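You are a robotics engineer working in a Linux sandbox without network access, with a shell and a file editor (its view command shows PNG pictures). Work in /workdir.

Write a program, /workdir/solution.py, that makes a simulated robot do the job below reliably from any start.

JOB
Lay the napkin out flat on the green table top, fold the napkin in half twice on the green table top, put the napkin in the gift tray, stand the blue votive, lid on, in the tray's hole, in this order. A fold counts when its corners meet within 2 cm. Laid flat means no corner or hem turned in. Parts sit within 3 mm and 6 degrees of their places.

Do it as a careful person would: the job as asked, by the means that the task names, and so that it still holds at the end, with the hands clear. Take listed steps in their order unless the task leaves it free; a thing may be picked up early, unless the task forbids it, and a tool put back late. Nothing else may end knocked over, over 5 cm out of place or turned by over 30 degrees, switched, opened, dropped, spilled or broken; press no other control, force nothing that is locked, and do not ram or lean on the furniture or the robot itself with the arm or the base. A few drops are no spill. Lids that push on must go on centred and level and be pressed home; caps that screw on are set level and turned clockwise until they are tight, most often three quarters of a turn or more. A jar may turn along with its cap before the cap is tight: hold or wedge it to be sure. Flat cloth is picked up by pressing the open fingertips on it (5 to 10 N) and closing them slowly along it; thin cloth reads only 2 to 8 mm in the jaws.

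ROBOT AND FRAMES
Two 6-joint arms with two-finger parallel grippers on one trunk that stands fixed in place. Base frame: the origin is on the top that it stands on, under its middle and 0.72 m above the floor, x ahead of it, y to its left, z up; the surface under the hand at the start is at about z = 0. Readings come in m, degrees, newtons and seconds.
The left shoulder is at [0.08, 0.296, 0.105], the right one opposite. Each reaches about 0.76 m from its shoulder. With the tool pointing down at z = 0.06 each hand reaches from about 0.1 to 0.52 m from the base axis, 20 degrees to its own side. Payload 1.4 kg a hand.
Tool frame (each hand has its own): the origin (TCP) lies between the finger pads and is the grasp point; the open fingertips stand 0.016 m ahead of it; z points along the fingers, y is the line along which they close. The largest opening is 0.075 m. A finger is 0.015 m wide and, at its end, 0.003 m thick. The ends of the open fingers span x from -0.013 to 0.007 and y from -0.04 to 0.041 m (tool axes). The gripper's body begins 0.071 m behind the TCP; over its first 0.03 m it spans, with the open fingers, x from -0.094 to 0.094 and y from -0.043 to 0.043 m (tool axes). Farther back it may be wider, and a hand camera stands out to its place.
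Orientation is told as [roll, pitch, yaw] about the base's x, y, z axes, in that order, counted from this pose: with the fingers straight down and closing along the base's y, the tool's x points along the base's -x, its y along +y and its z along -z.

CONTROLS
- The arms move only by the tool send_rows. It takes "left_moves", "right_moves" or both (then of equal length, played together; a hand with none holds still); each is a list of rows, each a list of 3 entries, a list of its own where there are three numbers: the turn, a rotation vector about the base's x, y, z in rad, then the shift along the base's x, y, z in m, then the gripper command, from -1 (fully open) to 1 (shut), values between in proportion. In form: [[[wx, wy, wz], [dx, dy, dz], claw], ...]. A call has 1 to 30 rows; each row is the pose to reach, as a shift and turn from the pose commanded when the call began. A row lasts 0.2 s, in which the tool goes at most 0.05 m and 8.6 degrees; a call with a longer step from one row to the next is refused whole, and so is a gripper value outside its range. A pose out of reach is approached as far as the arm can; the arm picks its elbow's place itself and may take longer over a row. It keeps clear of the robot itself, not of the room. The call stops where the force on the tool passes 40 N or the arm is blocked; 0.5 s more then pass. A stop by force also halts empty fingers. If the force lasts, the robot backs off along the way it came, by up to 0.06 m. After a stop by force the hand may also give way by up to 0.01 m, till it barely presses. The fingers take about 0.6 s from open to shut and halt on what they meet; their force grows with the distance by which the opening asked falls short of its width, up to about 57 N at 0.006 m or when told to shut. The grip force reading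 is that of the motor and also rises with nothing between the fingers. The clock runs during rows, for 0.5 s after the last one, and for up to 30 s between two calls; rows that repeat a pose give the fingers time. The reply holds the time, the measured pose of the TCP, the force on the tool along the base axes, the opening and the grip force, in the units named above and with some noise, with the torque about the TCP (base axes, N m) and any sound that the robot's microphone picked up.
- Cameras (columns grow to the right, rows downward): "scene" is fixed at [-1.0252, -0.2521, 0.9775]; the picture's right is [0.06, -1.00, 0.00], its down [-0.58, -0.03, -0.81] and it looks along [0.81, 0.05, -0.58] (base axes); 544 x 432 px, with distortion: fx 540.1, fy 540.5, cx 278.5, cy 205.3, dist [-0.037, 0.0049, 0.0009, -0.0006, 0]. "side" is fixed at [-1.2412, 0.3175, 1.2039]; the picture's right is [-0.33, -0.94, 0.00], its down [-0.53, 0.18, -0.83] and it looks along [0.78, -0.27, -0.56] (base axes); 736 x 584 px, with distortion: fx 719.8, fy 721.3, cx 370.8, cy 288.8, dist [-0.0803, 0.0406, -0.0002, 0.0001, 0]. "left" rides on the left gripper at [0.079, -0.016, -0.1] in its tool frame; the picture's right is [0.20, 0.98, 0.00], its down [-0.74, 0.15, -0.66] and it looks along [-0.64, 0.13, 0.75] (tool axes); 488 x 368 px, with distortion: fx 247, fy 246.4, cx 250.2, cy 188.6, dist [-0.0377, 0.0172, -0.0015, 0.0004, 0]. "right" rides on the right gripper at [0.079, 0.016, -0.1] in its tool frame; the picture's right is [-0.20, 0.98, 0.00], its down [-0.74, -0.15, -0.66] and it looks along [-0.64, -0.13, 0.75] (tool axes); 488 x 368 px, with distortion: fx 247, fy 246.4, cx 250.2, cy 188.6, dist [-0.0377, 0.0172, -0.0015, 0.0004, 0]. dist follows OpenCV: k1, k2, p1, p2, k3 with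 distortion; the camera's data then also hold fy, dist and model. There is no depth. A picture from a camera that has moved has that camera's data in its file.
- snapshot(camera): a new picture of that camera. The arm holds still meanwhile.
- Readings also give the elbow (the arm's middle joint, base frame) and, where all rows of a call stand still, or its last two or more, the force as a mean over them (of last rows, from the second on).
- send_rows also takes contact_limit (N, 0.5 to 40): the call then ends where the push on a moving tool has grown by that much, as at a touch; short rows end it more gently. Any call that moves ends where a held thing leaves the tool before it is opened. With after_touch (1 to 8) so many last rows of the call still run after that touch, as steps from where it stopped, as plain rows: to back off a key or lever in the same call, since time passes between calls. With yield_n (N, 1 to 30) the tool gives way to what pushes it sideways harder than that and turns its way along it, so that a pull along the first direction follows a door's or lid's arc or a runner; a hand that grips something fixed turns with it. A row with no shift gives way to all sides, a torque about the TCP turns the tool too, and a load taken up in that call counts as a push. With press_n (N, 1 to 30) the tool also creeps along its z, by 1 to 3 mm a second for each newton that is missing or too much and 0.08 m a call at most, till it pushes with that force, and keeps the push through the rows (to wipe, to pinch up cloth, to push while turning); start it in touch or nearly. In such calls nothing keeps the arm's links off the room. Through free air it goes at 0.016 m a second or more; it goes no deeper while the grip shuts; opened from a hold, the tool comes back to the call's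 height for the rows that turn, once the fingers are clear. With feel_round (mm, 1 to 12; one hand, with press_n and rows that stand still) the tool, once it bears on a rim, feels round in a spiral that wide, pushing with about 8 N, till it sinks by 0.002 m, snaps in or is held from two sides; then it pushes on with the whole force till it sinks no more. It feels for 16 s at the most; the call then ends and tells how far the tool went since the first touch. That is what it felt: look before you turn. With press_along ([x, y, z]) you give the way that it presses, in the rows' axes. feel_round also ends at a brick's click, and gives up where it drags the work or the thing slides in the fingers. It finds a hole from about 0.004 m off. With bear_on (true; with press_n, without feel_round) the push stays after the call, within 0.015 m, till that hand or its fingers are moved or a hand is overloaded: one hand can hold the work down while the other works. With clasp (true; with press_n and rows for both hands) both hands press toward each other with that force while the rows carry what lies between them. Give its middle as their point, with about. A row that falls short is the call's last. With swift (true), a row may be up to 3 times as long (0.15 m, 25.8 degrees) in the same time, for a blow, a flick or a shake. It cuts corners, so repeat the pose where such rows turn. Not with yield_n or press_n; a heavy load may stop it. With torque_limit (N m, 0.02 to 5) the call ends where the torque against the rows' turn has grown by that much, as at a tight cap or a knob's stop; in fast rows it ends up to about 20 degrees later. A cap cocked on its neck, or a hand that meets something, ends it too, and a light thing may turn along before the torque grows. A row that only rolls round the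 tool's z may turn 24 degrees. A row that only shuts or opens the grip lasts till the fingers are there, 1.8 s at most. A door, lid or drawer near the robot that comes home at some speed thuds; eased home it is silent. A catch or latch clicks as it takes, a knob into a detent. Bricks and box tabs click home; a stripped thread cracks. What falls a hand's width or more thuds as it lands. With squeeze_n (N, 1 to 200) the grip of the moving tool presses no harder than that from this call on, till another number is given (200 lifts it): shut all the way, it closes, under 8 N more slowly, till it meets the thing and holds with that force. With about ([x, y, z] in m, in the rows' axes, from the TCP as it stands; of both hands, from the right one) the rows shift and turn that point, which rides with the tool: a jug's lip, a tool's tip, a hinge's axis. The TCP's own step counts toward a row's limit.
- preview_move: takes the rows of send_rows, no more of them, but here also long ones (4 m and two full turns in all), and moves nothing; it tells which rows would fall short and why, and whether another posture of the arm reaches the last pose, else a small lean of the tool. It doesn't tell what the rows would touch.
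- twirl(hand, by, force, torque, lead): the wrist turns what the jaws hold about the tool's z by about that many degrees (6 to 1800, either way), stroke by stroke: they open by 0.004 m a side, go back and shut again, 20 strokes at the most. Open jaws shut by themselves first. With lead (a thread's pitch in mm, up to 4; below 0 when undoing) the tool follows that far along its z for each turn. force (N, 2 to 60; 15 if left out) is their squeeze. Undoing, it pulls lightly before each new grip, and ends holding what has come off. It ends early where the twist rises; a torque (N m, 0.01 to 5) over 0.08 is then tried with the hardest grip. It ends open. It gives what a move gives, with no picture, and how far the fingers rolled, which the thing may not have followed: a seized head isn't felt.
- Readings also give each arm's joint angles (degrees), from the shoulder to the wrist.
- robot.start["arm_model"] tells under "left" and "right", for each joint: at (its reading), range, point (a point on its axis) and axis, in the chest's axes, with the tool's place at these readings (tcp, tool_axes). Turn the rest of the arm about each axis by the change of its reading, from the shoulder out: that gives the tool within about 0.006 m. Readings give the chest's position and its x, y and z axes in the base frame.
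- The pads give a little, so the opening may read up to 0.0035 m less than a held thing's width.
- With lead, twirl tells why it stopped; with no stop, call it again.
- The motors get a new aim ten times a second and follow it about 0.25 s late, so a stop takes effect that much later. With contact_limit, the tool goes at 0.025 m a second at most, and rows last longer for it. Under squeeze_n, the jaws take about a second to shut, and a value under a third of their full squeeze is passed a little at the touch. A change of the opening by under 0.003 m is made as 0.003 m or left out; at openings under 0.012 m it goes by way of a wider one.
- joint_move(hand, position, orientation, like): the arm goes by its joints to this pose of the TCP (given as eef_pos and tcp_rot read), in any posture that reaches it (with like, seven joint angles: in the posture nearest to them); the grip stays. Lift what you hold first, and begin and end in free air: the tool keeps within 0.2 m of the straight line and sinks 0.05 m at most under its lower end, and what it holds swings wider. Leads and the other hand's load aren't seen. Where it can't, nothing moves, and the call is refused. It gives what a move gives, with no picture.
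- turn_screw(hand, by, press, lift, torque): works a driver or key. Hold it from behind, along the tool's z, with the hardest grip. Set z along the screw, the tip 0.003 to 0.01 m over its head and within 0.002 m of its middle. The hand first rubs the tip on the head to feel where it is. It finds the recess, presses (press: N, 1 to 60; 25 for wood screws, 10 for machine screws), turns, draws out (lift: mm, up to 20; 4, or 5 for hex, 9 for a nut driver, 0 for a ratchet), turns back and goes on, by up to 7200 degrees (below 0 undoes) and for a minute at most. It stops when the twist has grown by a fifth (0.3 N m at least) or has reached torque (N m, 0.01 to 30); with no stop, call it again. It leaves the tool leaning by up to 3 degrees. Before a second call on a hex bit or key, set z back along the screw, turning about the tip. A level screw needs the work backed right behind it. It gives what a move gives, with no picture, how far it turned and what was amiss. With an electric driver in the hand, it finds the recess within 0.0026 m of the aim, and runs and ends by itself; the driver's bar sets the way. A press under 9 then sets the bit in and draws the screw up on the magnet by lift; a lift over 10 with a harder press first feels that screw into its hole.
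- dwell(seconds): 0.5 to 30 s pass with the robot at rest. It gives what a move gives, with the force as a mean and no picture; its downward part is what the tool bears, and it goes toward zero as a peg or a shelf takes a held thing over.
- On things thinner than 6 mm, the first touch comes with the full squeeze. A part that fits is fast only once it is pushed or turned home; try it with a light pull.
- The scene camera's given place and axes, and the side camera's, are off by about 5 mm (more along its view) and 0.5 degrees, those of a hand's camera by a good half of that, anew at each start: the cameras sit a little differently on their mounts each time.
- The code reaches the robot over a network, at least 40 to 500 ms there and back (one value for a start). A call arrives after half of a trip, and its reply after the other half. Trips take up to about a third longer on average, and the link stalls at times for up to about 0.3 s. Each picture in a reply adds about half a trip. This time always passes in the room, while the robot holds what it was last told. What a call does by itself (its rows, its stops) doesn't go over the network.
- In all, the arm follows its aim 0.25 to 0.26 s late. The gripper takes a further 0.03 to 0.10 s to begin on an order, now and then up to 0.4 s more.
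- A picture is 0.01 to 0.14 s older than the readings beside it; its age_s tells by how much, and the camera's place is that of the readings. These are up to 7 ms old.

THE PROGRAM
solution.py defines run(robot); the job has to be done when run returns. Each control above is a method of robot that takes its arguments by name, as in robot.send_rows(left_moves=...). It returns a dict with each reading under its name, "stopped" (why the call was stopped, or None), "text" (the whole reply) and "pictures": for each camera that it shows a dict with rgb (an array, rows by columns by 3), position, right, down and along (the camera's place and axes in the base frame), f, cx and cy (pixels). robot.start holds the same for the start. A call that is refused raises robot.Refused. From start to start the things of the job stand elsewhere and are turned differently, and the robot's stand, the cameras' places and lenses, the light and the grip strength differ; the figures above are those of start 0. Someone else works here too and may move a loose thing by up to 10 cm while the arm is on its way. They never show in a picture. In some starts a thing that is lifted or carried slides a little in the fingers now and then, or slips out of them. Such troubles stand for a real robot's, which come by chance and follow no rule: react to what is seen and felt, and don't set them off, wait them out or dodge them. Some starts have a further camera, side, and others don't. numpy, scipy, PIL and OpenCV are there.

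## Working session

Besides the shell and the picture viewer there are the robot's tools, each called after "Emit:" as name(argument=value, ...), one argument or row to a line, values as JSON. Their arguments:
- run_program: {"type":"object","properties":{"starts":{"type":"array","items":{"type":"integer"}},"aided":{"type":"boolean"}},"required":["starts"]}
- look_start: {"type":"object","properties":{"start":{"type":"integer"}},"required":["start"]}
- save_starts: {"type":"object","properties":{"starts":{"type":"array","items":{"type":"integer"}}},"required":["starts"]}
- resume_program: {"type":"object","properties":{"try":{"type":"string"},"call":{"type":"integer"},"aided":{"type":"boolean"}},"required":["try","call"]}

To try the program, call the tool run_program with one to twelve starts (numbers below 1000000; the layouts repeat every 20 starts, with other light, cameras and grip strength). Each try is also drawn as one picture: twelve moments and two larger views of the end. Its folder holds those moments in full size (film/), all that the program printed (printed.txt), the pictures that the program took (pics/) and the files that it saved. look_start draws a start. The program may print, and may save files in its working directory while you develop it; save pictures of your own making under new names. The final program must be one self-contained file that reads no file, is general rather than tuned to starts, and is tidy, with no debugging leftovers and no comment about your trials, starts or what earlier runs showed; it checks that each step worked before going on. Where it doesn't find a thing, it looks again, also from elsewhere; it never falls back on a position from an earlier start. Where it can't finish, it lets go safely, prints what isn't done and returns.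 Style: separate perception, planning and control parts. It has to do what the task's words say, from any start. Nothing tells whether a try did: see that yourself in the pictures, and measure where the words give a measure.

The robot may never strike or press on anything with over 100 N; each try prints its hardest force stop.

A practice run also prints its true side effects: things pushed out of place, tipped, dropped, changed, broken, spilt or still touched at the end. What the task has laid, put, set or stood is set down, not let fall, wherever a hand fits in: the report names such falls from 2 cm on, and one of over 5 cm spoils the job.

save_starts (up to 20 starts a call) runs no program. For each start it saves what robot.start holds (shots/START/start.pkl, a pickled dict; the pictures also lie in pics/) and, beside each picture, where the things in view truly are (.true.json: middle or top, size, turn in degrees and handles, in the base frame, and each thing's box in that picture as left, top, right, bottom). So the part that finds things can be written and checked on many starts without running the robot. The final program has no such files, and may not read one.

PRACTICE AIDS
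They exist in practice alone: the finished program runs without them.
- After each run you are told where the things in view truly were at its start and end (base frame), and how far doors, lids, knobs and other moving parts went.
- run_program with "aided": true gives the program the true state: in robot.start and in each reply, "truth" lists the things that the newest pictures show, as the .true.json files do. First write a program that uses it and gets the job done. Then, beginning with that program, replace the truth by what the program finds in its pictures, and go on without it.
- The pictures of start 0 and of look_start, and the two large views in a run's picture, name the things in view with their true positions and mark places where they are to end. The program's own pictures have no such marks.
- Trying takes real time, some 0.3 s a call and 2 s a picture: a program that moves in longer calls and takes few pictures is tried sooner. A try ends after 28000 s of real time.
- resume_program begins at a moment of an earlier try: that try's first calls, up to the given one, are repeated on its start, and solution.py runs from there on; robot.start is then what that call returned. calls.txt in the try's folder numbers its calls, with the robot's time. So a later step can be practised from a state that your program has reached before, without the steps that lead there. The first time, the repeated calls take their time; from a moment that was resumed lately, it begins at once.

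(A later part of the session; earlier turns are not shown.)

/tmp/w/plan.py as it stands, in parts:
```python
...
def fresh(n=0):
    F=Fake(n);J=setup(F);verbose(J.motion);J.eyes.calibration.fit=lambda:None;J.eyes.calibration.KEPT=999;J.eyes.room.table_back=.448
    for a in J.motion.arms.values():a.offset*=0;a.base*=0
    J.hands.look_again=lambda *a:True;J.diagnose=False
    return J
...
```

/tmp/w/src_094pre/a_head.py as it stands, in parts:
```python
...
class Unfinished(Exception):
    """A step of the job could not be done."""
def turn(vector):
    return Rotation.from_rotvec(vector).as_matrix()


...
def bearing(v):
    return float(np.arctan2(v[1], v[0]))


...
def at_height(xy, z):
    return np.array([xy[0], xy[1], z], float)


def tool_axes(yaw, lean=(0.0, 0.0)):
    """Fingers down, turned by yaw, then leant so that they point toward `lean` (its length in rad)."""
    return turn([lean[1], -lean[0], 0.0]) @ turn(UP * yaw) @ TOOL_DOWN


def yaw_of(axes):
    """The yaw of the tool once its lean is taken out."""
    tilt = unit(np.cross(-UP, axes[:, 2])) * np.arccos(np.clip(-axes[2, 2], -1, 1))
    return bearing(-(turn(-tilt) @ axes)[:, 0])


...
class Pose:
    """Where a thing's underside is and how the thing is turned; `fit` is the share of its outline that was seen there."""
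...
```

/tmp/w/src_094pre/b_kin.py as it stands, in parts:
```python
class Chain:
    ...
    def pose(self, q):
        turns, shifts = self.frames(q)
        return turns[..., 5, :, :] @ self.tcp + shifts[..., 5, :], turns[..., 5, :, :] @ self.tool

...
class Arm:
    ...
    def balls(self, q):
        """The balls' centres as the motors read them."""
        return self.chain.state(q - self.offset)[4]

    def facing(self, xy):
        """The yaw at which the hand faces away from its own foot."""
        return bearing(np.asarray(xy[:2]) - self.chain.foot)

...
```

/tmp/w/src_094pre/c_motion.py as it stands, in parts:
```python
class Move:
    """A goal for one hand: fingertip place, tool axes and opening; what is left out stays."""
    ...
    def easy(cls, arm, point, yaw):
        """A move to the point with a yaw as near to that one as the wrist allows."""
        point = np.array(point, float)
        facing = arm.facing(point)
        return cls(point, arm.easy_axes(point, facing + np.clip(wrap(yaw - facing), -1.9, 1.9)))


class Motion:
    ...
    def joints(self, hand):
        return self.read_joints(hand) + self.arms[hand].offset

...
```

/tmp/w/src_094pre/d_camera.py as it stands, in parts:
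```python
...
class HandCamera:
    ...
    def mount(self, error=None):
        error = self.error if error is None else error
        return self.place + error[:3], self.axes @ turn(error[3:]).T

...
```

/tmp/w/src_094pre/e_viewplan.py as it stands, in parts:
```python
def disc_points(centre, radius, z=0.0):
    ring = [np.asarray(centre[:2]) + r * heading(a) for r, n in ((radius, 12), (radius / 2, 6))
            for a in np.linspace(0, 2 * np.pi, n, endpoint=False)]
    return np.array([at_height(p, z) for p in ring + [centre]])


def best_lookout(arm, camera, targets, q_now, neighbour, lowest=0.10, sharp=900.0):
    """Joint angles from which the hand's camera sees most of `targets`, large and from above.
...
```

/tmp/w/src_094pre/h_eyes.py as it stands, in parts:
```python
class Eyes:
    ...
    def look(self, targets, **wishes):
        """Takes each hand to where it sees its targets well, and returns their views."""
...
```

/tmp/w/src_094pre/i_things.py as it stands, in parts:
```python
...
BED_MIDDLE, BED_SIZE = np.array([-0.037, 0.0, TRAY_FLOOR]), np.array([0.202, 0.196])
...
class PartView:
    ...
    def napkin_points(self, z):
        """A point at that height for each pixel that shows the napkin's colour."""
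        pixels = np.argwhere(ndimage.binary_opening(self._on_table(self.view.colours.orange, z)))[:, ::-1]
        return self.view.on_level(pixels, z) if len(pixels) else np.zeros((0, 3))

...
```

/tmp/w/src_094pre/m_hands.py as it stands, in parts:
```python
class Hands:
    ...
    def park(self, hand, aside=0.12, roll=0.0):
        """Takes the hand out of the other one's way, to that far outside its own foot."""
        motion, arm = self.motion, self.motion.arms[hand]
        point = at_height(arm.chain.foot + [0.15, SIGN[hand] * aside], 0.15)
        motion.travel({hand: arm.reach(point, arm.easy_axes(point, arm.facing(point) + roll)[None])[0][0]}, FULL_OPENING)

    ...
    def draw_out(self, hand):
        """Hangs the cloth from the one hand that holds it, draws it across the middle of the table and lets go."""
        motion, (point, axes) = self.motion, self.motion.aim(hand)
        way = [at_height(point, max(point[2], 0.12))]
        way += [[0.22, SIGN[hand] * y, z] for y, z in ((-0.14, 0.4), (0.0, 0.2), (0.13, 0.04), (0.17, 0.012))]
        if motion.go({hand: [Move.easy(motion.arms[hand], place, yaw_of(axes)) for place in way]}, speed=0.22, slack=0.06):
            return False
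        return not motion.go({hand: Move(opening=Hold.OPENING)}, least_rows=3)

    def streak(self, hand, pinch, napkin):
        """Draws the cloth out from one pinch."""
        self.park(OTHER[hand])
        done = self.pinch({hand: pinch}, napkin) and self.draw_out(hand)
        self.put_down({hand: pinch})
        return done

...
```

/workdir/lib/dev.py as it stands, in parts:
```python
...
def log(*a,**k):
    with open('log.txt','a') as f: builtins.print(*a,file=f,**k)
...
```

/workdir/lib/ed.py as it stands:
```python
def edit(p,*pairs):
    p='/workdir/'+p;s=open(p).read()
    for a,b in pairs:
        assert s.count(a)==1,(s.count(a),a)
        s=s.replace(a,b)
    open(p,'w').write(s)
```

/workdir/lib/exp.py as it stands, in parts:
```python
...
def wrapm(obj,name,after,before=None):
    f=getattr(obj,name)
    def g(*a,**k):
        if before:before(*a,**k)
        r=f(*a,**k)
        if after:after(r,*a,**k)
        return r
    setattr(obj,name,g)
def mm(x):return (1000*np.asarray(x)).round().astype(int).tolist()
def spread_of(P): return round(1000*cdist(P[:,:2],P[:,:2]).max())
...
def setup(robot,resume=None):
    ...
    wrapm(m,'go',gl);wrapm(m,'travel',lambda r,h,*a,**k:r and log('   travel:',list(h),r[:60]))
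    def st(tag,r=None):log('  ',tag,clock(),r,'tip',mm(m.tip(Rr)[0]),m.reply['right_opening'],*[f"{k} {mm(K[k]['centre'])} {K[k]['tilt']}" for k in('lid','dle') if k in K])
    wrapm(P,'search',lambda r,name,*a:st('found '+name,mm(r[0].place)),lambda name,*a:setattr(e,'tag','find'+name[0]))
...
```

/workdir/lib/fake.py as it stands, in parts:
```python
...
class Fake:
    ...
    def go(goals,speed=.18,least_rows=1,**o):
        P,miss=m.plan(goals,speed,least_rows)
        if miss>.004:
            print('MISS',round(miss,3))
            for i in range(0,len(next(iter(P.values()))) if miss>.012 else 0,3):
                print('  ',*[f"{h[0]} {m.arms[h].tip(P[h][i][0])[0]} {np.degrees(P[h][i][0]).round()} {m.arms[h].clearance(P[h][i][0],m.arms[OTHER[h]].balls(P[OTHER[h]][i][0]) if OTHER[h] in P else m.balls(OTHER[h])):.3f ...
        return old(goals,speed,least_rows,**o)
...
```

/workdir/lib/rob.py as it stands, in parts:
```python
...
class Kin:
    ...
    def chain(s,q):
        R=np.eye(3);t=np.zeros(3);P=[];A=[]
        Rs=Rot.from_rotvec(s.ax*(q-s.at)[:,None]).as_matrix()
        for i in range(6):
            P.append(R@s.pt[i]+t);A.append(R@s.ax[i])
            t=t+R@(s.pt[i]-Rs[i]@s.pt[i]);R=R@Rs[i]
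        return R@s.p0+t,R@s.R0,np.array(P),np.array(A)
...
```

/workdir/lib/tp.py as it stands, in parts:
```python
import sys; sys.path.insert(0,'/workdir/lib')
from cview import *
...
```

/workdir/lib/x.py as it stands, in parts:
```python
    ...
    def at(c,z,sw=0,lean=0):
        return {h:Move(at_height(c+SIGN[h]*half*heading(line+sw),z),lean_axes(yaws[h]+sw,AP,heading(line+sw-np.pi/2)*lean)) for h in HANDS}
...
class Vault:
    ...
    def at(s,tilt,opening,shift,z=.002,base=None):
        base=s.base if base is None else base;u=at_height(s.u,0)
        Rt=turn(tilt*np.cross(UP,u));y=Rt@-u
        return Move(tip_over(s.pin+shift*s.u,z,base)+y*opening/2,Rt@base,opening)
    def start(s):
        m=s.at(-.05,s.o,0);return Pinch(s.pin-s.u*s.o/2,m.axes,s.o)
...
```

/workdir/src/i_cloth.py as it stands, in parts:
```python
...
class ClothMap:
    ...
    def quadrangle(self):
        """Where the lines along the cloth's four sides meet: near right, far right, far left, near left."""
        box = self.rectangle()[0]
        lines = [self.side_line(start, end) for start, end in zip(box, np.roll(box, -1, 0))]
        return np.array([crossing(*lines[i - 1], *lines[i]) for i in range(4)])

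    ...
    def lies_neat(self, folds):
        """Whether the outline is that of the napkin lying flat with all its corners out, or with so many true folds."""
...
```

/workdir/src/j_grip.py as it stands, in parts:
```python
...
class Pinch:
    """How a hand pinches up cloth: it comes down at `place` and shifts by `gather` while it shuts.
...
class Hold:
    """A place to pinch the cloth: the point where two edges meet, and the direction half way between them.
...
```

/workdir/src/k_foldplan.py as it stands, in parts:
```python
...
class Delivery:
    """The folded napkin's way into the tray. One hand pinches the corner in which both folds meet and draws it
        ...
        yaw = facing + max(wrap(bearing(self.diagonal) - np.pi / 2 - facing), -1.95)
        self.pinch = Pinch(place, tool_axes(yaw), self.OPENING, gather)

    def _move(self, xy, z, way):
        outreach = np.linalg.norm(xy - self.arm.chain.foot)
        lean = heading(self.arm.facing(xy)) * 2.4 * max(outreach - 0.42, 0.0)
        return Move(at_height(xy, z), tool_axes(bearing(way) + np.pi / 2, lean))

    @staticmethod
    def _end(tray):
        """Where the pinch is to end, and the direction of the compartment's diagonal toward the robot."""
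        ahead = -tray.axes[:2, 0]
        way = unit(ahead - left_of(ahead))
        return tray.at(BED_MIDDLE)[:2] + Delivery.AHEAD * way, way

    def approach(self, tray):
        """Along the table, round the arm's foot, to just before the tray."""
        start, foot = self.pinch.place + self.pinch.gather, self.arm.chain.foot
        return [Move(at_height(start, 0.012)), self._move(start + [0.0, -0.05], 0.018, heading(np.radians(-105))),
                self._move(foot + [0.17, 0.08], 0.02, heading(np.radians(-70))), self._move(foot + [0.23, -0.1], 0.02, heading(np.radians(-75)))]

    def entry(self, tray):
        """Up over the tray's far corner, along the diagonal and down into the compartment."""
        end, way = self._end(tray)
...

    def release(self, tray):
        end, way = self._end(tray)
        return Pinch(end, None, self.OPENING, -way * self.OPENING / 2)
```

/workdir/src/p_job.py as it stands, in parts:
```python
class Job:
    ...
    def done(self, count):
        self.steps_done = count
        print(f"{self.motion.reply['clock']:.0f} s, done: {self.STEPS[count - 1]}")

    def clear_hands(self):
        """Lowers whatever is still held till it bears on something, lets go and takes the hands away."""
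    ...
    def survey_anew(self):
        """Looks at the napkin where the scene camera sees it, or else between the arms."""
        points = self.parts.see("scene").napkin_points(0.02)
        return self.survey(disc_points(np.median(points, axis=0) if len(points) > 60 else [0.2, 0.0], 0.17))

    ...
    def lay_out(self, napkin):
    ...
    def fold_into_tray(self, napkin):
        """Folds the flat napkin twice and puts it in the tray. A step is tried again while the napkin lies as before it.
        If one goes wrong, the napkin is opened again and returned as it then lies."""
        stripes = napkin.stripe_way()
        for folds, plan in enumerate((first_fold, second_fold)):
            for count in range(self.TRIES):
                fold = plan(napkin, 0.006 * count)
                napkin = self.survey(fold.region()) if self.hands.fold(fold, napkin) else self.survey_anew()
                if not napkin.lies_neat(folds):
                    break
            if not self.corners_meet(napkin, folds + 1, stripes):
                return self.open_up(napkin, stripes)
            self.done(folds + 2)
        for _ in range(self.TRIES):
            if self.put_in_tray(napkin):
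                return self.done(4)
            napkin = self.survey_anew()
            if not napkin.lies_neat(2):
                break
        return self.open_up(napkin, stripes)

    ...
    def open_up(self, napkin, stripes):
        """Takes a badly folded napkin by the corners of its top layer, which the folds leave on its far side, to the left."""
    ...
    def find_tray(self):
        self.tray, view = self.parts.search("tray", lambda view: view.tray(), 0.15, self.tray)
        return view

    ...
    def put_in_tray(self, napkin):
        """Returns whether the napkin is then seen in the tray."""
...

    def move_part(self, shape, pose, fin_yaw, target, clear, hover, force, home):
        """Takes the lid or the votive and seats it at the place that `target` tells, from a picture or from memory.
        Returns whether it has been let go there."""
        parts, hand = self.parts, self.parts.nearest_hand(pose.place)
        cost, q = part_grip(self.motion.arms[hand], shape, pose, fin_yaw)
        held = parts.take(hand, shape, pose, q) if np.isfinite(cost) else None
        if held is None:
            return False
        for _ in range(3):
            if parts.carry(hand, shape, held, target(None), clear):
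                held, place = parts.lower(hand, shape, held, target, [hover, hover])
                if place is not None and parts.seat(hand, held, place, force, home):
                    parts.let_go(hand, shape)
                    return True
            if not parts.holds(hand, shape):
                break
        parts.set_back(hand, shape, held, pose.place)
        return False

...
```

View /workdir/view/a.png

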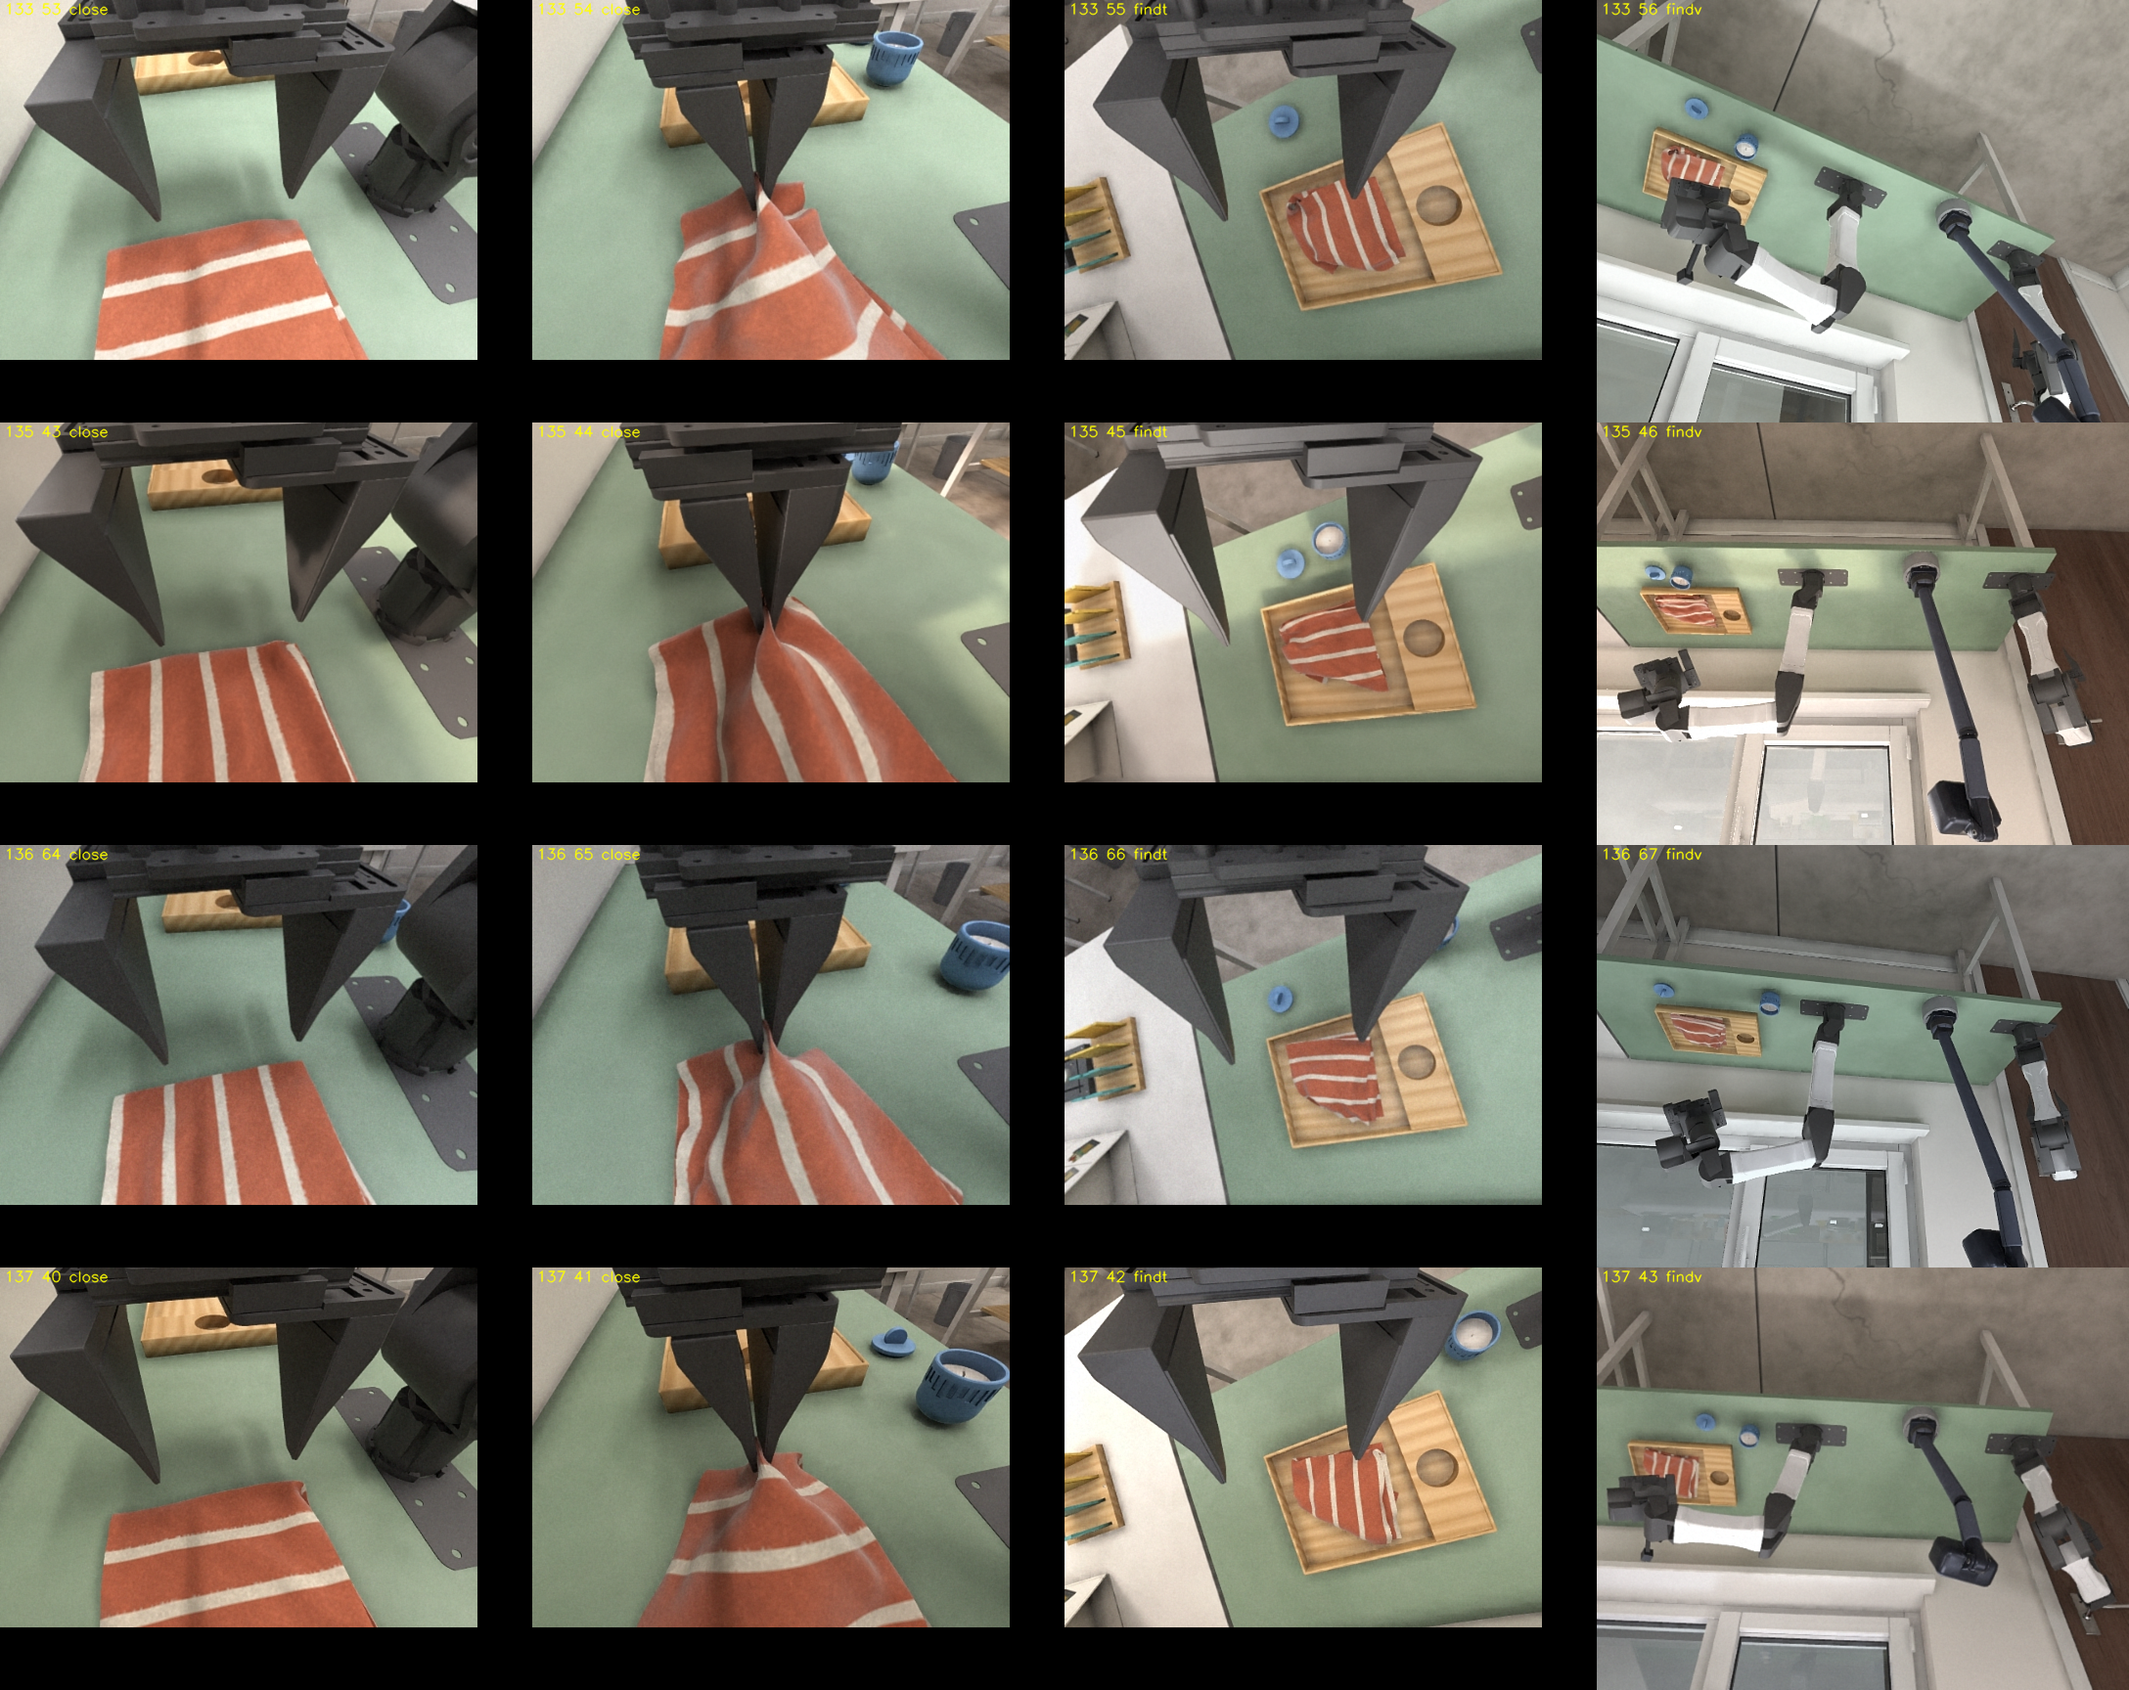

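```bash
cd /workdir; cat > /tmp/w/e1.py <<'EOF'
import sys;sys.path.insert(0,'/workdir/lib')
from ed import edit
edit('src/m_hands.py',
('''        if motion.go({hand: [Move.easy(motion.arms[hand], place, yaw_of(axes)) for place in way]}, speed=0.22, slack=0.06):
''','''        if motion.go({hand: [Move.easy(arm, place, roll + arm.facing(place)) for place in way]}, speed=0.22, slack=0.06):
'''),
('''        motion, (point, axes) = self.motion, self.motion.aim(hand)
        way = [at_height(point, max(point[2], 0.12))]
''','''        motion, arm, (point, axes) = self.motion, self.motion.arms[hand], self.motion.aim(hand)
        way, roll = [at_height(point, max(point[2], 0.12))], yaw_of(axes) - arm.facing(point)
        if abs(point[1]) > abs(arm.chain.foot[1]):
            way.append(at_height(arm.chain.foot + [0.23, 0.0], 0.32))
'''))
edit('src/k_foldplan.py',
('''    def release(self, tray):''','''    @staticmethod
    def retake(tray, points):
        """A pinch for drawing the napkin out of the tray again by its open corner; None if those points of it lie elsewhere."""
        points = points[np.all(np.abs(((points - tray.place) @ tray.axes - BED_MIDDLE)[:, :2]) < BED_SIZE / 2 - 0.05, axis=1), :2]
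        way = Delivery._end(tray)[1]
        return Pinch(points[np.argmin(points @ way)], tool_axes(bearing(way) + np.pi / 2), Hold.OPENING, 0.005 * way) if len(points) > 100 else None

    def release(self, tray):'''))
edit('src/p_job.py',
('''            if self.put_in_tray(napkin):
                return self.done(4)
            napkin = self.survey_anew()
''','''            if self.put_in_tray(napkin):
                return self.done(4)
            napkin = self.take_back()
'''),
('''    def move_part(self''','''    def take_back(self):
        """Draws the napkin out of the tray, if it is there, and returns it as it then lies."""
        for _ in range(self.TRIES):
            pinch = Delivery.retake(self.tray, self.find_tray().napkin_points(0.013))
            if not pinch or self.hands.streak("right", pinch, None):
                break
        return self.survey_anew()

    def move_part(self'''))
s=open('/workdir/lib/exp.py').read();s=s.replace("{K[k]['tilt']}","{K[k].get('tilt')}");open('/workdir/lib/exp.py','w').write(s)
EOF
python3 /tmp/w/e1.py; grep -n "def napkin_points" -A8 src/i_things.py; cat > /tmp/w/plan10.py <<'EOF'
import sys;sys.path.insert(0,'/tmp/w')
from plan import *
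open('log.txt','w')
J=fresh();m=J.motion;e=J.eyes
tray=Pose(np.array([.21,-.67,0]),turn(UP*np.pi/2))
pts=np.array([[x,y,.013] for x in np.arange(.13,.29,.003) for y in np.arange(-.79,-.63,.003)])
p=Delivery.retake(tray,pts);print(mm(p.place))
wrapm(m,'go',lambda r,*a,**k:log('   at',mm(m.tip(Rr)[0]),np.degrees(m.joints(Rr)).round(),r))
print(J.hands.streak(Rr,p,None),J.clock());print(''.join(l for l in open('log.txt') if 'down' not in l))
for h,c in ((L,[.27,.03]),(Rr,[.27,.03]),(Rr,[.275,-.64]),(Rr,[.27,-.14]),(L,[.27,.14])):
  for r,sharp in ((.045,1300),(.035,1600)):
    J=fresh();m=J.motion;e=J.eyes;J.hands.park(OTHER[h])
    q=best_lookout(m.arms[h],e.cameras[h],disc_points(c,r),m.joints(h),m.arms[OTHER[h]].balls(m.joints(OTHER[h])),lowest=.06,sharp=sharp)
    pos,ax=m.arms[h].chain.pose(q);print(h,c,r,mm(pos+ax@e.cameras[h].mount()[0]),'tip',mm(pos+ax@TIP))
EOF
python3 /tmp/w/plan10.py 2>&1 | cut -c1-220 | tail -40
```

```text
168:    def napkin_points(self, z):
169-        """A point at that height for each pixel that shows the napkin's colour."""
170-        pixels = np.argwhere(ndimage.binary_opening(self._on_table(self.view.colours.orange, z)))[:, ::-1]
171-        return self.view.on_level(pixels, z) if len(pixels) else np.zeros((0, 3))
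172-
173-    def holds_napkin(self, tray):
174-        """Whether the napkin is seen in the tray's compartment, and nowhere else."""
175-        points = (self.napkin_points(0.013) - tray.place) @ tray.axes - BED_MIDDLE
176-        return len(points) > 1500 and np.mean(np.abs(points[:, :2]) > BED_SIZE / 2 + 0.002) < 0.01
[256, -658]
True t21 #8
STREAK right
   at [256, -658, 18] [-60.  42.  67.  70.  90. -15.] None
   at [256, -658, 6] [-60.  43.  69.  68.  90. -15.] None
   pinch r t11 #5 [256, -658] lean 0 yaw -45 tip [252, -662, 6] 0.0015 tilt -0.0 OK
   at [220, -170, 12] [ 42.  -1. 128.  53.  90. -14.] None
   at [220, -170, 12] [ 42.  -1. 128.  53.  90. -14.] None
 streak done True t21 #8

left [0.27, 0.03] 0.045 [274, 44, 196] tip [239, 9, 61]
left [0.27, 0.03] 0.035 [273, 48, 192] tip [260, -12, 61]
right [0.27, 0.03] 0.045 [278, 13, 197] tip [233, 41, 65]
right [0.27, 0.03] 0.035 [262, 15, 193] tip [237, 61, 60]
right [0.275, -0.64] 0.045 [284, -641, 202] tip [238, -651, 67]
right [0.275, -0.64] 0.035 [291, -616, 189] tip [238, -655, 62]
right [0.27, -0.14] 0.045 [274, -154, 201] tip [249, -107, 68]
right [0.27, -0.14] 0.035 [272, -152, 195] tip [267, -97, 63]
left [0.27, 0.14] 0.045 [267, 148, 201] tip [249, 102, 66]
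left [0.27, 0.14] 0.035 [277, 155, 194] tip [259, 99, 62]
```

```bash
cd /workdir; cat > solution.py <<'EOF'
import sys; sys.path.insert(0,'/workdir/lib')
from x import *
import traceback
LIMIT=880
def run(robot):
    J=setup(robot);J.diagnose=False;m=J.motion;e=J.eyes;H=J.hands;J.rounds_left=99
    def late(*a,**k):
        if m.reply['clock']>LIMIT:raise Unfinished('time')
    wrapm(J,'spread_out',None,late);fails=[0]
    def stuck(r,*a,**k):
        fails[0]=fails[0]+1 if r else 0
        if fails[0]>4:raise Unfinished('stuck')
    wrapm(m,'travel',stuck)
    turn_=[int(1000*robot.start['right_eef_pos'][0])%2]
    def press(ps,*a,**k):
        H.PINCH_PRESS=7.5
        if list(ps)==['right'] and ps['right'].opening>.051:
            turn_[0]^=1;H.PINCH_PRESS=(7.5,12)[turn_[0]];log('   PRESS',H.PINCH_PRESS)
    wrapm(H,'pinch',None,press)
    def true():return np.array(J.K['kin']['own_corners'])
    def meet(M,folds,stripes):
        neat=M.lies_neat(folds);Q=true();box=M.quadrangle()
        if M.area<(.62,.34)[folds-1]*SIDE**2:
            e.tag=f'cc{folds}';e.look({h:disc_points(box[i],.045) for h,i in ((L,2),(Rr,1))[:3-folds]},lowest=.06,sharp=1300);e.tag='close'
        if folds==1:
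            Q=Q[np.argsort(Q[:,1])];d=np.abs(Q[::2]-Q[1::2]);bad=np.hypot(d[:,0],d[:,1]+.008).max()
            log('MEET 1',neat,mm(d[:,:2]),mm(bad),'AB'[int(abs(stripes[0])>.5)],mm(stripes));return neat and bad<.021
        log('MEET 2',neat,spread_of(Q),'AB'[int(abs(stripes[0])>.5)],mm(stripes));return spread_of(Q)<=25
    J.corners_meet=meet
    pit=J.put_in_tray
    def deliver(M):
        r=pit(M)
        if r:
            end,way=Delivery._end(J.tray);e.tag='cc3';e.look({Rr:disc_points(J.tray.at(BED_MIDDLE)[:2]-.09*way,.045)},lowest=.07,sharp=1300);e.tag='close'
            log('TRAY',mm(J.tray.place),mm(way),mm(J.K['ray']['centre']) if 'ray' in J.K else None);late()
        return False
    J.put_in_tray=deliver
    wrapm(J,'take_back',lambda *a:log('TAKEN BACK',J.clock()))
    try:
        M=J.survey_anew()
        while True:M=J.fold_into_tray(J.lay_out(M))
    except Unfinished as x: log('UNFINISHED',x)
    except Exception: log(traceback.format_exc())
    log('END',J.steps_done,J.clock())
EOF
cp solution.py /tmp/w/driver94.py; cp -r src /tmp/w/src_094; sed -n '/def fold_into_tray/,/def find_tray/p' src/p_job.py; python3 -c "
import sys;sys.path.insert(0,'/workdir');import solution"; python3 -m pyflakes src/*.py 2>/dev/null | head -1
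```

```text
    def fold_into_tray(self, napkin):
        """Folds the flat napkin twice and puts it in the tray. A step is tried again while the napkin lies as before it.
        If one goes wrong, the napkin is opened again and returned as it then lies."""
        stripes = napkin.stripe_way()
        for folds, plan in enumerate((first_fold, second_fold)):
            for count in range(self.TRIES):
                fold = plan(napkin, 0.006 * count)
                napkin = self.survey(fold.region()) if self.hands.fold(fold, napkin) else self.survey_anew()
                if not napkin.lies_neat(folds):
                    break
            if not self.corners_meet(napkin, folds + 1, stripes):
                return self.open_up(napkin, stripes)
            self.done(folds + 2)
        for _ in range(self.TRIES):
            if self.put_in_tray(napkin):
                return self.done(4)
            napkin = self.take_back()
            if not napkin.lies_neat(2):
                break
        return self.open_up(napkin, stripes)

    def corners_meet(self, napkin, folds, stripes):
        return napkin.lies_neat(folds)

    def open_up(self, napkin, stripes):
        """Takes a badly folded napkin by the corners of its top layer, which the folds leave on its far side, to the left."""
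        if napkin.area > 0.66 * SIDE ** 2 or napkin.rectangle()[1] < 0.75:
            return napkin
        arms, corners = self.motion.arms, [Corner(c.top, c.sides, 1.0) for c in (napkin.open_corner(index, stripes) for index in (1, 2))]
        if napkin.area > 0.4 * SIDE ** 2:
            return self.spread_out(napkin, [], spread=edge_spread(corners, FAR_LAY, arms))[0]
        inward = bearing(corners[1].inward)
        return self.spread_out(napkin, [], streak=easiest_pinch(arms, Hold(corners[1].point, inward, inward, margin=0.01)))[0]

    def find_tray(self):
```

```bash
cd /workdir; cat > /tmp/w/e1.py <<'EOF'
import sys;sys.path.insert(0,'/workdir/lib')
from ed import edit
edit('src/p_job.py',
('''            if not napkin.lies_neat(2):
                break
        return self.open_up(napkin, stripes)
''','''            if not napkin.lies_neat(2):
                return napkin
        return self.open_up(napkin, stripes)
'''))
edit('solution.py',
('''    try:
        M=J.survey_anew()
        while True:M=J.fold_into_tray(J.lay_out(M))
    except Unfinished as x: log('UNFINISHED',x)
    except Exception: log(traceback.format_exc())
''','''    for attempt in range(4):
        try:
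            M=J.survey_anew()
            while True:M=J.fold_into_tray(J.lay_out(M))
        except Unfinished as x: log('UNFINISHED',x);break
        except Exception: log(traceback.format_exc());J.clear_hands()
'''))
EOF
python3 /tmp/w/e1.py; cp solution.py /tmp/w/driver94.py; rm -r /tmp/w/src_094; cp -r src /tmp/w/src_094; df -h /workdir | tail -1; du -sh runs
```

```text
/dev/vda        252G  7.4G   74G  10% /
4.6G	runs
```

Emit:
run_program(
  starts=[172,173,174,175,176,177,178,180,181,182,183,184],
  aided=true,
)

```text
start 172: the program ran to its end; ended at 908 s after 394 calls; force stops 0; side effects: none; picture: runs/094_start172/film.png
truly, at the start (base frame, m): napkin middle [0.188, -0.05, 0.02], its own corners [[0.196, 0.054, 0.001], [0.259, -0.029, 0.002], [0.159, -0.112, 0.031], [0.248, -0.025, 0.032]], 22% lying open; green table top top [0.199, -0.32, 0.0], turned 90.0 degrees; gift tray top [0.21, -0.707, 0.005], turned 90.0 degrees; votive candle middle [0.036, -0.545, 0.027], turned 51.0 degrees; votive lid middle [0.033, -0.699, 0.015], turned 88.0 degrees; gift tray middle [0.21, -0.67, 0.014], turned -90.0 degrees; door lever middle [0.472, 0.561, 0.301], turned to -0.0 degrees (shut 0.0, open 40.0)
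truly, at the end (base frame, m): napkin middle [0.21, 0.005, 0.003], its own corners [[0.08, 0.177, 0.014], [0.064, -0.12, 0.001], [0.344, -0.165, 0.01], [0.358, 0.131, 0.021]], 91% lying open; gift tray top [0.21, -0.707, 0.005], turned 90.0 degrees; votive candle middle [0.036, -0.545, 0.027], turned 51.0 degrees; votive lid middle [0.033, -0.699, 0.015], turned 88.0 degrees
truly, parts that move: door lever turns from 0 (shut) to 40 (open) degrees: -0 at the start, -0 to -0 on the way, -0 at the end

start 173: the program ran to its end; ended at 927 s after 373 calls; force stops 0; side effects: none; picture: runs/094_start173/film.png
truly, at the start (base frame, m): napkin middle [0.163, -0.025, 0.019], its own corners [[0.136, 0.062, 0.001], [0.214, 0.025, 0.003], [0.084, -0.108, 0.002], [0.152, 0.015, 0.047]], 20% lying open; green table top top [0.199, -0.32, 0.0], turned 90.0 degrees; gift tray top [0.21, -0.707, 0.005], turned 90.0 degrees; votive candle middle [0.04, -0.598, 0.027], turned 57.0 degrees; votive lid middle [0.01, -0.736, 0.015], turned -107.0 degrees; gift tray middle [0.21, -0.67, 0.014], turned -90.0 degrees; door lever middle [0.472, 0.561, 0.301], turned to -0.0 degrees (shut 0.0, open 40.0)
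truly, at the end (base frame, m): napkin middle [0.282, -0.027, 0.007], its own corners [[0.192, -0.037, 0.014], [0.249, -0.186, 0.001], [0.145, -0.028, 0.01], [0.337, 0.142, 0.004]], 43% lying open; gift tray top [0.21, -0.707, 0.005], turned 90.0 degrees; votive candle middle [0.04, -0.598, 0.027], turned 57.0 degrees; votive lid middle [0.01, -0.736, 0.015], turned -107.0 degrees
truly, parts that move: door lever turns from 0 (shut) to 40 (open) degrees: -0 at the start, -0 to -0 on the way, -0 at the end

start 174: the program ran to its end; ended at 901 s after 409 calls; force stops 0; side effects: none; picture: runs/094_start174/film.png
truly, at the start (base frame, m): napkin middle [0.154, -0.04, 0.018], its own corners [[0.105, 0.036, 0.001], [0.201, 0.016, 0.006], [0.183, -0.106, 0.037], [0.167, 0.019, 0.046]], 22% lying open; gift tray top [0.21, -0.707, 0.005], turned 90.0 degrees; votive candle middle [0.025, -0.567, 0.027], turned -104.0 degrees; votive lid middle [0.026, -0.754, 0.015], turned -2.0 degrees; gift tray middle [0.21, -0.67, 0.014], turned -90.0 degrees; door lever middle [0.472, 0.561, 0.301], turned to -0.0 degrees (shut 0.0, open 40.0)
truly, at the end (base frame, m): napkin middle [0.195, 0.031, 0.007], its own corners [[0.076, -0.137, 0.001], [0.093, 0.156, 0.003], [0.286, 0.097, 0.001], [0.325, -0.052, 0.001]], 60% lying open; green table top top [0.198, -0.32, 0.0], turned 90.0 degrees; gift tray top [0.21, -0.707, 0.005], turned 90.0 degrees; votive candle middle [0.025, -0.567, 0.027], turned -104.0 degrees; votive lid middle [0.026, -0.754, 0.015], turned -2.0 degrees
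truly, parts that move: door lever turns from 0 (shut) to 40 (open) degrees: -0 at the start, -0 to -0 on the way, -0 at the end
147 s, done: lay the napkin out flat
180 s, done: fold it in half
654 s, done: lay the napkin out flat
686 s, done: fold it in half
728 s, done: fold it in half again

start 175: the program ran to its end; ended at 883 s after 362 calls; force stops 0; side effects: none; picture: runs/094_start175/film.png
truly, at the start (base frame, m): napkin middle [0.171, 0.011, 0.019], its own corners [[0.202, 0.099, 0.001], [0.246, 0.009, 0.006], [0.138, -0.023, 0.036], [0.218, 0.035, 0.046]], 22% lying open; green table top top [0.199, -0.32, 0.0], turned 90.0 degrees; gift tray top [0.21, -0.707, 0.005], turned 90.0 degrees; votive candle middle [0.031, -0.661, 0.027], turned -30.0 degrees; votive lid middle [0.039, -0.745, 0.015], turned 91.0 degrees; gift tray middle [0.21, -0.67, 0.014], turned -90.0 degrees; door lever middle [0.472, 0.561, 0.301], turned to -0.0 degrees (shut 0.0, open 40.0)
truly, at the end (base frame, m): napkin middle [0.216, 0.037, 0.003], its own corners [[0.131, 0.222, 0.001], [0.076, -0.084, 0.001], [0.208, -0.133, 0.001], [0.201, 0.167, 0.01]], 65% lying open; green table top top [0.199, -0.32, 0.0], turned 90.0 degrees; gift tray top [0.21, -0.707, 0.005], turned 90.0 degrees; votive candle middle [0.031, -0.661, 0.027], turned -30.0 degrees; votive lid middle [0.039, -0.745, 0.015], turned 91.0 degrees
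truly, parts that move: door lever turns from 0 (shut) to 40 (open) degrees: -0 at the start, -0 to -0 on the way, -0 at the end
307 s, done: lay the napkin out flat
345 s, done: fold it in half

start 176: the program ran to its end; ended at 935 s after 364 calls; force stops 0; side effects: none; picture: runs/094_start176/film.png
truly, at the start (base frame, m): napkin middle [0.173, 0.003, 0.018], its own corners [[0.132, 0.09, 0.001], [0.229, 0.054, 0.004], [0.178, -0.069, 0.041], [0.212, 0.037, 0.027]], 23% lying open; gift tray top [0.21, -0.707, 0.005], turned 90.0 degrees; votive candle middle [0.019, -0.48, 0.027], turned 77.0 degrees; votive lid middle [0.034, -0.772, 0.015], turned -31.0 degrees; gift tray middle [0.21, -0.67, 0.014], turned -90.0 degrees; door lever middle [0.472, 0.561, 0.301], turned to -0.0 degrees (shut 0.0, open 40.0)
truly, at the end (base frame, m): napkin middle [0.232, 0.001, 0.005], its own corners [[0.176, 0.114, 0.004], [0.236, -0.157, 0.001], [0.273, -0.106, 0.016], [0.209, 0.173, 0.02]], 34% lying open; green table top top [0.198, -0.32, 0.0], turned 90.0 degrees; gift tray top [0.21, -0.707, 0.005], turned 90.0 degrees; votive candle middle [0.019, -0.48, 0.027], turned 77.0 degrees; votive lid middle [0.034, -0.772, 0.015], turned -31.0 degrees
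truly, parts that move: door lever turns from 0 (shut) to 40 (open) degrees: -0 at the start, -0 to -0 on the way, -0 at the end
668 s, done: lay the napkin out flat

start 177: the program ran to its end; ended at 894 s after 358 calls; force stops 0; side effects: none; picture: runs/094_start177/film.png
truly, at the start (base frame, m): napkin middle [0.207, -0.013, 0.016], its own corners [[0.198, 0.092, 0.001], [0.278, 0.022, 0.002], [0.113, -0.07, 0.001], [0.294, -0.002, 0.016]], 25% lying open; green table top top [0.198, -0.32, 0.0], turned 90.0 degrees; gift tray top [0.21, -0.707, 0.005], turned 90.0 degrees; votive candle middle [0.054, -0.468, 0.027], turned -45.0 degrees; votive lid middle [0.031, -0.591, 0.015], turned 166.0 degrees; gift tray middle [0.21, -0.67, 0.014], turned -90.0 degrees; door lever middle [0.472, 0.561, 0.301], turned to -0.0 degrees (shut 0.0, open 40.0)
truly, at the end (base frame, m): napkin middle [0.215, -0.02, 0.004], its own corners [[0.194, -0.133, 0.004], [0.13, -0.193, 0.002], [0.093, 0.115, 0.007], [0.199, 0.148, 0.001]], 60% lying open; green table top top [0.198, -0.32, 0.0], turned 90.0 degrees; gift tray top [0.21, -0.707, 0.005], turned 90.0 degrees; votive candle middle [0.054, -0.468, 0.027], turned -45.0 degrees; votive lid middle [0.031, -0.591, 0.015], turned 166.0 degrees
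truly, parts that move: door lever turns from 0 (shut) to 40 (open) degrees: -0 at the start, -0 to -0 on the way, -0 at the end
610 s, done: lay the napkin out flat

start 178: the program ran to its end; ended at 885 s after 386 calls; force stops 0; side effects: none; picture: runs/094_start178/film.png
truly, at the start (base frame, m): napkin middle [0.203, -0.004, 0.02], its own corners [[0.184, 0.088, 0.001], [0.266, 0.024, 0.011], [0.19, -0.061, 0.037], [0.212, 0.029, 0.038]], 21% lying open; green table top top [0.198, -0.32, 0.0], turned 90.0 degrees; gift tray top [0.21, -0.707, 0.005], turned 90.0 degrees; votive candle middle [0.035, -0.573, 0.027], turned 56.0 degrees; votive lid middle [0.024, -0.724, 0.015], turned -78.0 degrees; gift tray middle [0.21, -0.67, 0.014], turned -90.0 degrees; door lever middle [0.472, 0.561, 0.301], turned to -0.0 degrees (shut 0.0, open 40.0)
truly, at the end (base frame, m): napkin middle [0.234, -0.047, 0.005], its own corners [[0.211, 0.07, 0.011], [0.154, 0.07, 0.015], [0.16, -0.224, 0.003], [0.21, -0.112, 0.002]], 47% lying open; green table top top [0.198, -0.32, 0.0], turned 90.0 degrees; gift tray top [0.21, -0.707, 0.005], turned 90.0 degrees; votive candle middle [0.035, -0.573, 0.027], turned 56.0 degrees; votive lid middle [0.024, -0.724, 0.015], turned -78.0 degrees
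truly, parts that move: door lever turns from 0 (shut) to 40 (open) degrees: -0 at the start, -0 to -0 on the way, -0 at the end
473 s, done: lay the napkin out flat
505 s, done: fold it in half

start 180: the program ran to its end; ended at 899 s after 359 calls; force stops 0; side effects: none; picture: runs/094_start180/film.png
truly, at the start (base frame, m): napkin middle [0.152, -0.068, 0.019], its own corners [[0.138, 0.032, 0.001], [0.22, -0.03, 0.001], [0.109, -0.098, 0.022], [0.199, -0.034, 0.025]], 21% lying open; green table top top [0.198, -0.32, 0.0], turned 90.0 degrees; gift tray top [0.21, -0.707, 0.005], turned 90.0 degrees; votive candle middle [0.038, -0.537, 0.027], turned 33.0 degrees; votive lid middle [0.008, -0.628, 0.015], turned 96.0 degrees; gift tray middle [0.21, -0.67, 0.014], turned -90.0 degrees; door lever middle [0.472, 0.561, 0.301], turned to -0.0 degrees (shut 0.0, open 40.0)
truly, at the end (base frame, m): napkin middle [0.127, -0.014, 0.005], its own corners [[0.124, 0.115, 0.001], [0.19, 0.14, 0.001], [0.203, -0.158, 0.001], [0.185, -0.126, 0.001]], 45% lying open; green table top top [0.198, -0.32, 0.0], turned 90.0 degrees; gift tray top [0.21, -0.707, 0.005], turned 90.0 degrees; votive candle middle [0.038, -0.537, 0.027], turned 33.0 degrees; votive lid middle [0.008, -0.628, 0.015], turned 96.0 degrees
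truly, parts that move: door lever turns from 0 (shut) to 40 (open) degrees: -0 at the start, -0 to -0 on the way, -0 at the end
93 s, done: lay the napkin out flat
174 s, done: lay the napkin out flat
230 s, done: fold it in half
283 s, done: fold it in half again
783 s, done: lay the napkin out flat

start 181: the program ran to its end; ended at 953 s after 434 calls; force stops 0; side effects: none; picture: runs/094_start181/film.png
truly, at the start (base frame, m): napkin middle [0.144, -0.031, 0.021], its own corners [[0.123, 0.062, 0.001], [0.207, 0.008, 0.002], [0.047, -0.11, 0.001], [0.143, 0.007, 0.045]], 20% lying open; gift tray top [0.21, -0.707, 0.005], turned 90.0 degrees; votive candle middle [0.014, -0.458, 0.027], turned -133.0 degrees; votive lid middle [0.032, -0.668, 0.015], turned 144.0 degrees; gift tray middle [0.21, -0.67, 0.014], turned -90.0 degrees; door lever middle [0.472, 0.561, 0.301], turned to -0.0 degrees (shut 0.0, open 40.0)
truly, at the end (base frame, m): napkin middle [0.196, -0.71, 0.01], its own corners [[0.259, -0.626, 0.006], [0.268, -0.627, 0.006], [0.267, -0.662, 0.028], [0.257, -0.63, 0.015]], 24% lying open; gift tray top [0.21, -0.707, 0.005], turned 90.0 degrees; votive candle middle [0.014, -0.458, 0.027], turned -133.0 degrees; votive lid middle [0.032, -0.668, 0.015], turned 144.0 degrees; gift tray middle [0.21, -0.67, 0.014], turned -90.0 degrees; door lever middle [0.472, 0.561, 0.301], turned to -0.0 degrees (shut 0.0, open 40.0)
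truly, parts that move: door lever turns from 0 (shut) to 40 (open) degrees: -0 at the start, -0 to -0 on the way, -0 at the end; left window handle turns from 0 (shut) to 90 (open) degrees: 0 at the start, 0 to 0 on the way, 0 at the end
300 s, done: lay the napkin out flat
333 s, done: fold it in half
379 s, done: fold it in half again
831 s, done: lay the napkin out flat
864 s, done: fold it in half
907 s, done: fold it in half again

start 182: the program ran to its end; ended at 885 s after 386 calls; force stops 0; side effects: none; picture: runs/094_start182/film.png
truly, at the start (base frame, m): napkin middle [0.128, -0.011, 0.017], its own corners [[0.082, 0.069, 0.001], [0.177, 0.042, 0.006], [0.096, -0.086, 0.018], [0.124, 0.049, 0.047]], 21% lying open; green table top top [0.198, -0.32, 0.0], turned 90.0 degrees; gift tray top [0.21, -0.707, 0.005], turned 90.0 degrees; votive candle middle [0.02, -0.573, 0.027], turned -45.0 degrees; votive lid middle [0.023, -0.671, 0.015], turned -4.0 degrees; gift tray middle [0.21, -0.67, 0.014], turned -90.0 degrees; door lever middle [0.472, 0.561, 0.301], turned to -0.0 degrees (shut 0.0, open 40.0)
truly, at the end (base frame, m): napkin middle [0.298, -0.002, 0.008], its own corners [[0.31, 0.142, 0.001], [0.328, 0.15, 0.001], [0.252, -0.121, 0.005], [0.283, -0.098, 0.007]], 32% lying open; gift tray top [0.21, -0.707, 0.005], turned 90.0 degrees; votive candle middle [0.02, -0.573, 0.027], turned -45.0 degrees; votive lid middle [0.023, -0.671, 0.015], turned -4.0 degrees
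truly, parts that move: door lever turns from 0 (shut) to 40 (open) degrees: -0 at the start, -0 to -0 on the way, -0 at the end
188 s, done: lay the napkin out flat
227 s, done: fold it in half
573 s, done: lay the napkin out flat
669 s, done: lay the napkin out flat

start 183: the program ran to its end; ended at 894 s after 338 calls; force stops 0; side effects: none; picture: runs/094_start183/film.png
truly, at the start (base frame, m): napkin middle [0.196, -0.052, 0.017], its own corners [[0.194, 0.058, 0.001], [0.266, -0.012, 0.001], [0.155, -0.088, 0.021], [0.281, -0.066, 0.001]], 24% lying open; green table top top [0.198, -0.32, 0.0], turned 90.0 degrees; gift tray top [0.21, -0.707, 0.005], turned 90.0 degrees; votive candle middle [0.023, -0.599, 0.027], turned -101.0 degrees; votive lid middle [0.05, -0.79, 0.015], turned -76.0 degrees; gift tray middle [0.21, -0.67, 0.014], turned -90.0 degrees; door lever middle [0.472, 0.561, 0.301], turned to -0.0 degrees (shut 0.0, open 40.0)
truly, at the end (base frame, m): napkin middle [0.197, -0.02, 0.002], its own corners [[0.067, 0.156, 0.004], [0.03, -0.141, 0.006], [0.322, -0.194, 0.014], [0.365, 0.102, 0.001]], 95% lying open; green table top top [0.198, -0.32, 0.0], turned 90.0 degrees; gift tray top [0.21, -0.707, 0.005], turned 90.0 degrees; votive candle middle [0.023, -0.599, 0.027], turned -101.0 degrees; votive lid middle [0.05, -0.79, 0.015], turned -76.0 degrees
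truly, parts that move: door lever turns from 0 (shut) to 40 (open) degrees: -0 at the start, -0 to -0 on the way, -0 at the end
215 s, done: lay the napkin out flat

start 184: the program ran to its end; ended at 930 s after 420 calls; force stops 0; side effects: none; picture: runs/094_start184/film.png
truly, at the start (base frame, m): napkin middle [0.128, -0.039, 0.018], its own corners [[0.075, 0.053, 0.001], [0.171, 0.023, 0.004], [0.099, -0.104, 0.029], [0.119, 0.004, 0.044]], 22% lying open; gift tray top [0.21, -0.707, 0.005], turned 90.0 degrees; votive candle middle [0.012, -0.444, 0.027], turned 179.0 degrees; votive lid middle [0.015, -0.761, 0.015], turned 158.0 degrees; gift tray middle [0.21, -0.67, 0.014], turned -90.0 degrees; door lever middle [0.472, 0.561, 0.301], turned to -0.0 degrees (shut 0.0, open 40.0)
truly, at the end (base frame, m): napkin middle [0.22, 0.024, 0.002], its own corners [[0.065, -0.132, 0.001], [0.37, -0.129, 0.002], [0.379, 0.181, 0.001], [0.076, 0.168, 0.001]], 97% lying open; gift tray top [0.21, -0.707, 0.005], turned 90.0 degrees; votive candle middle [0.012, -0.444, 0.027], turned 179.0 degrees; votive lid middle [0.015, -0.761, 0.015], turned 158.0 degrees
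truly, parts that move: door lever turns from 0 (shut) to 40 (open) degrees: -0 at the start, -0 to -0 on the way, -0 at the end
424 s, done: lay the napkin out flat
456 s, done: fold it in half
500 s, done: fold it in half again
```

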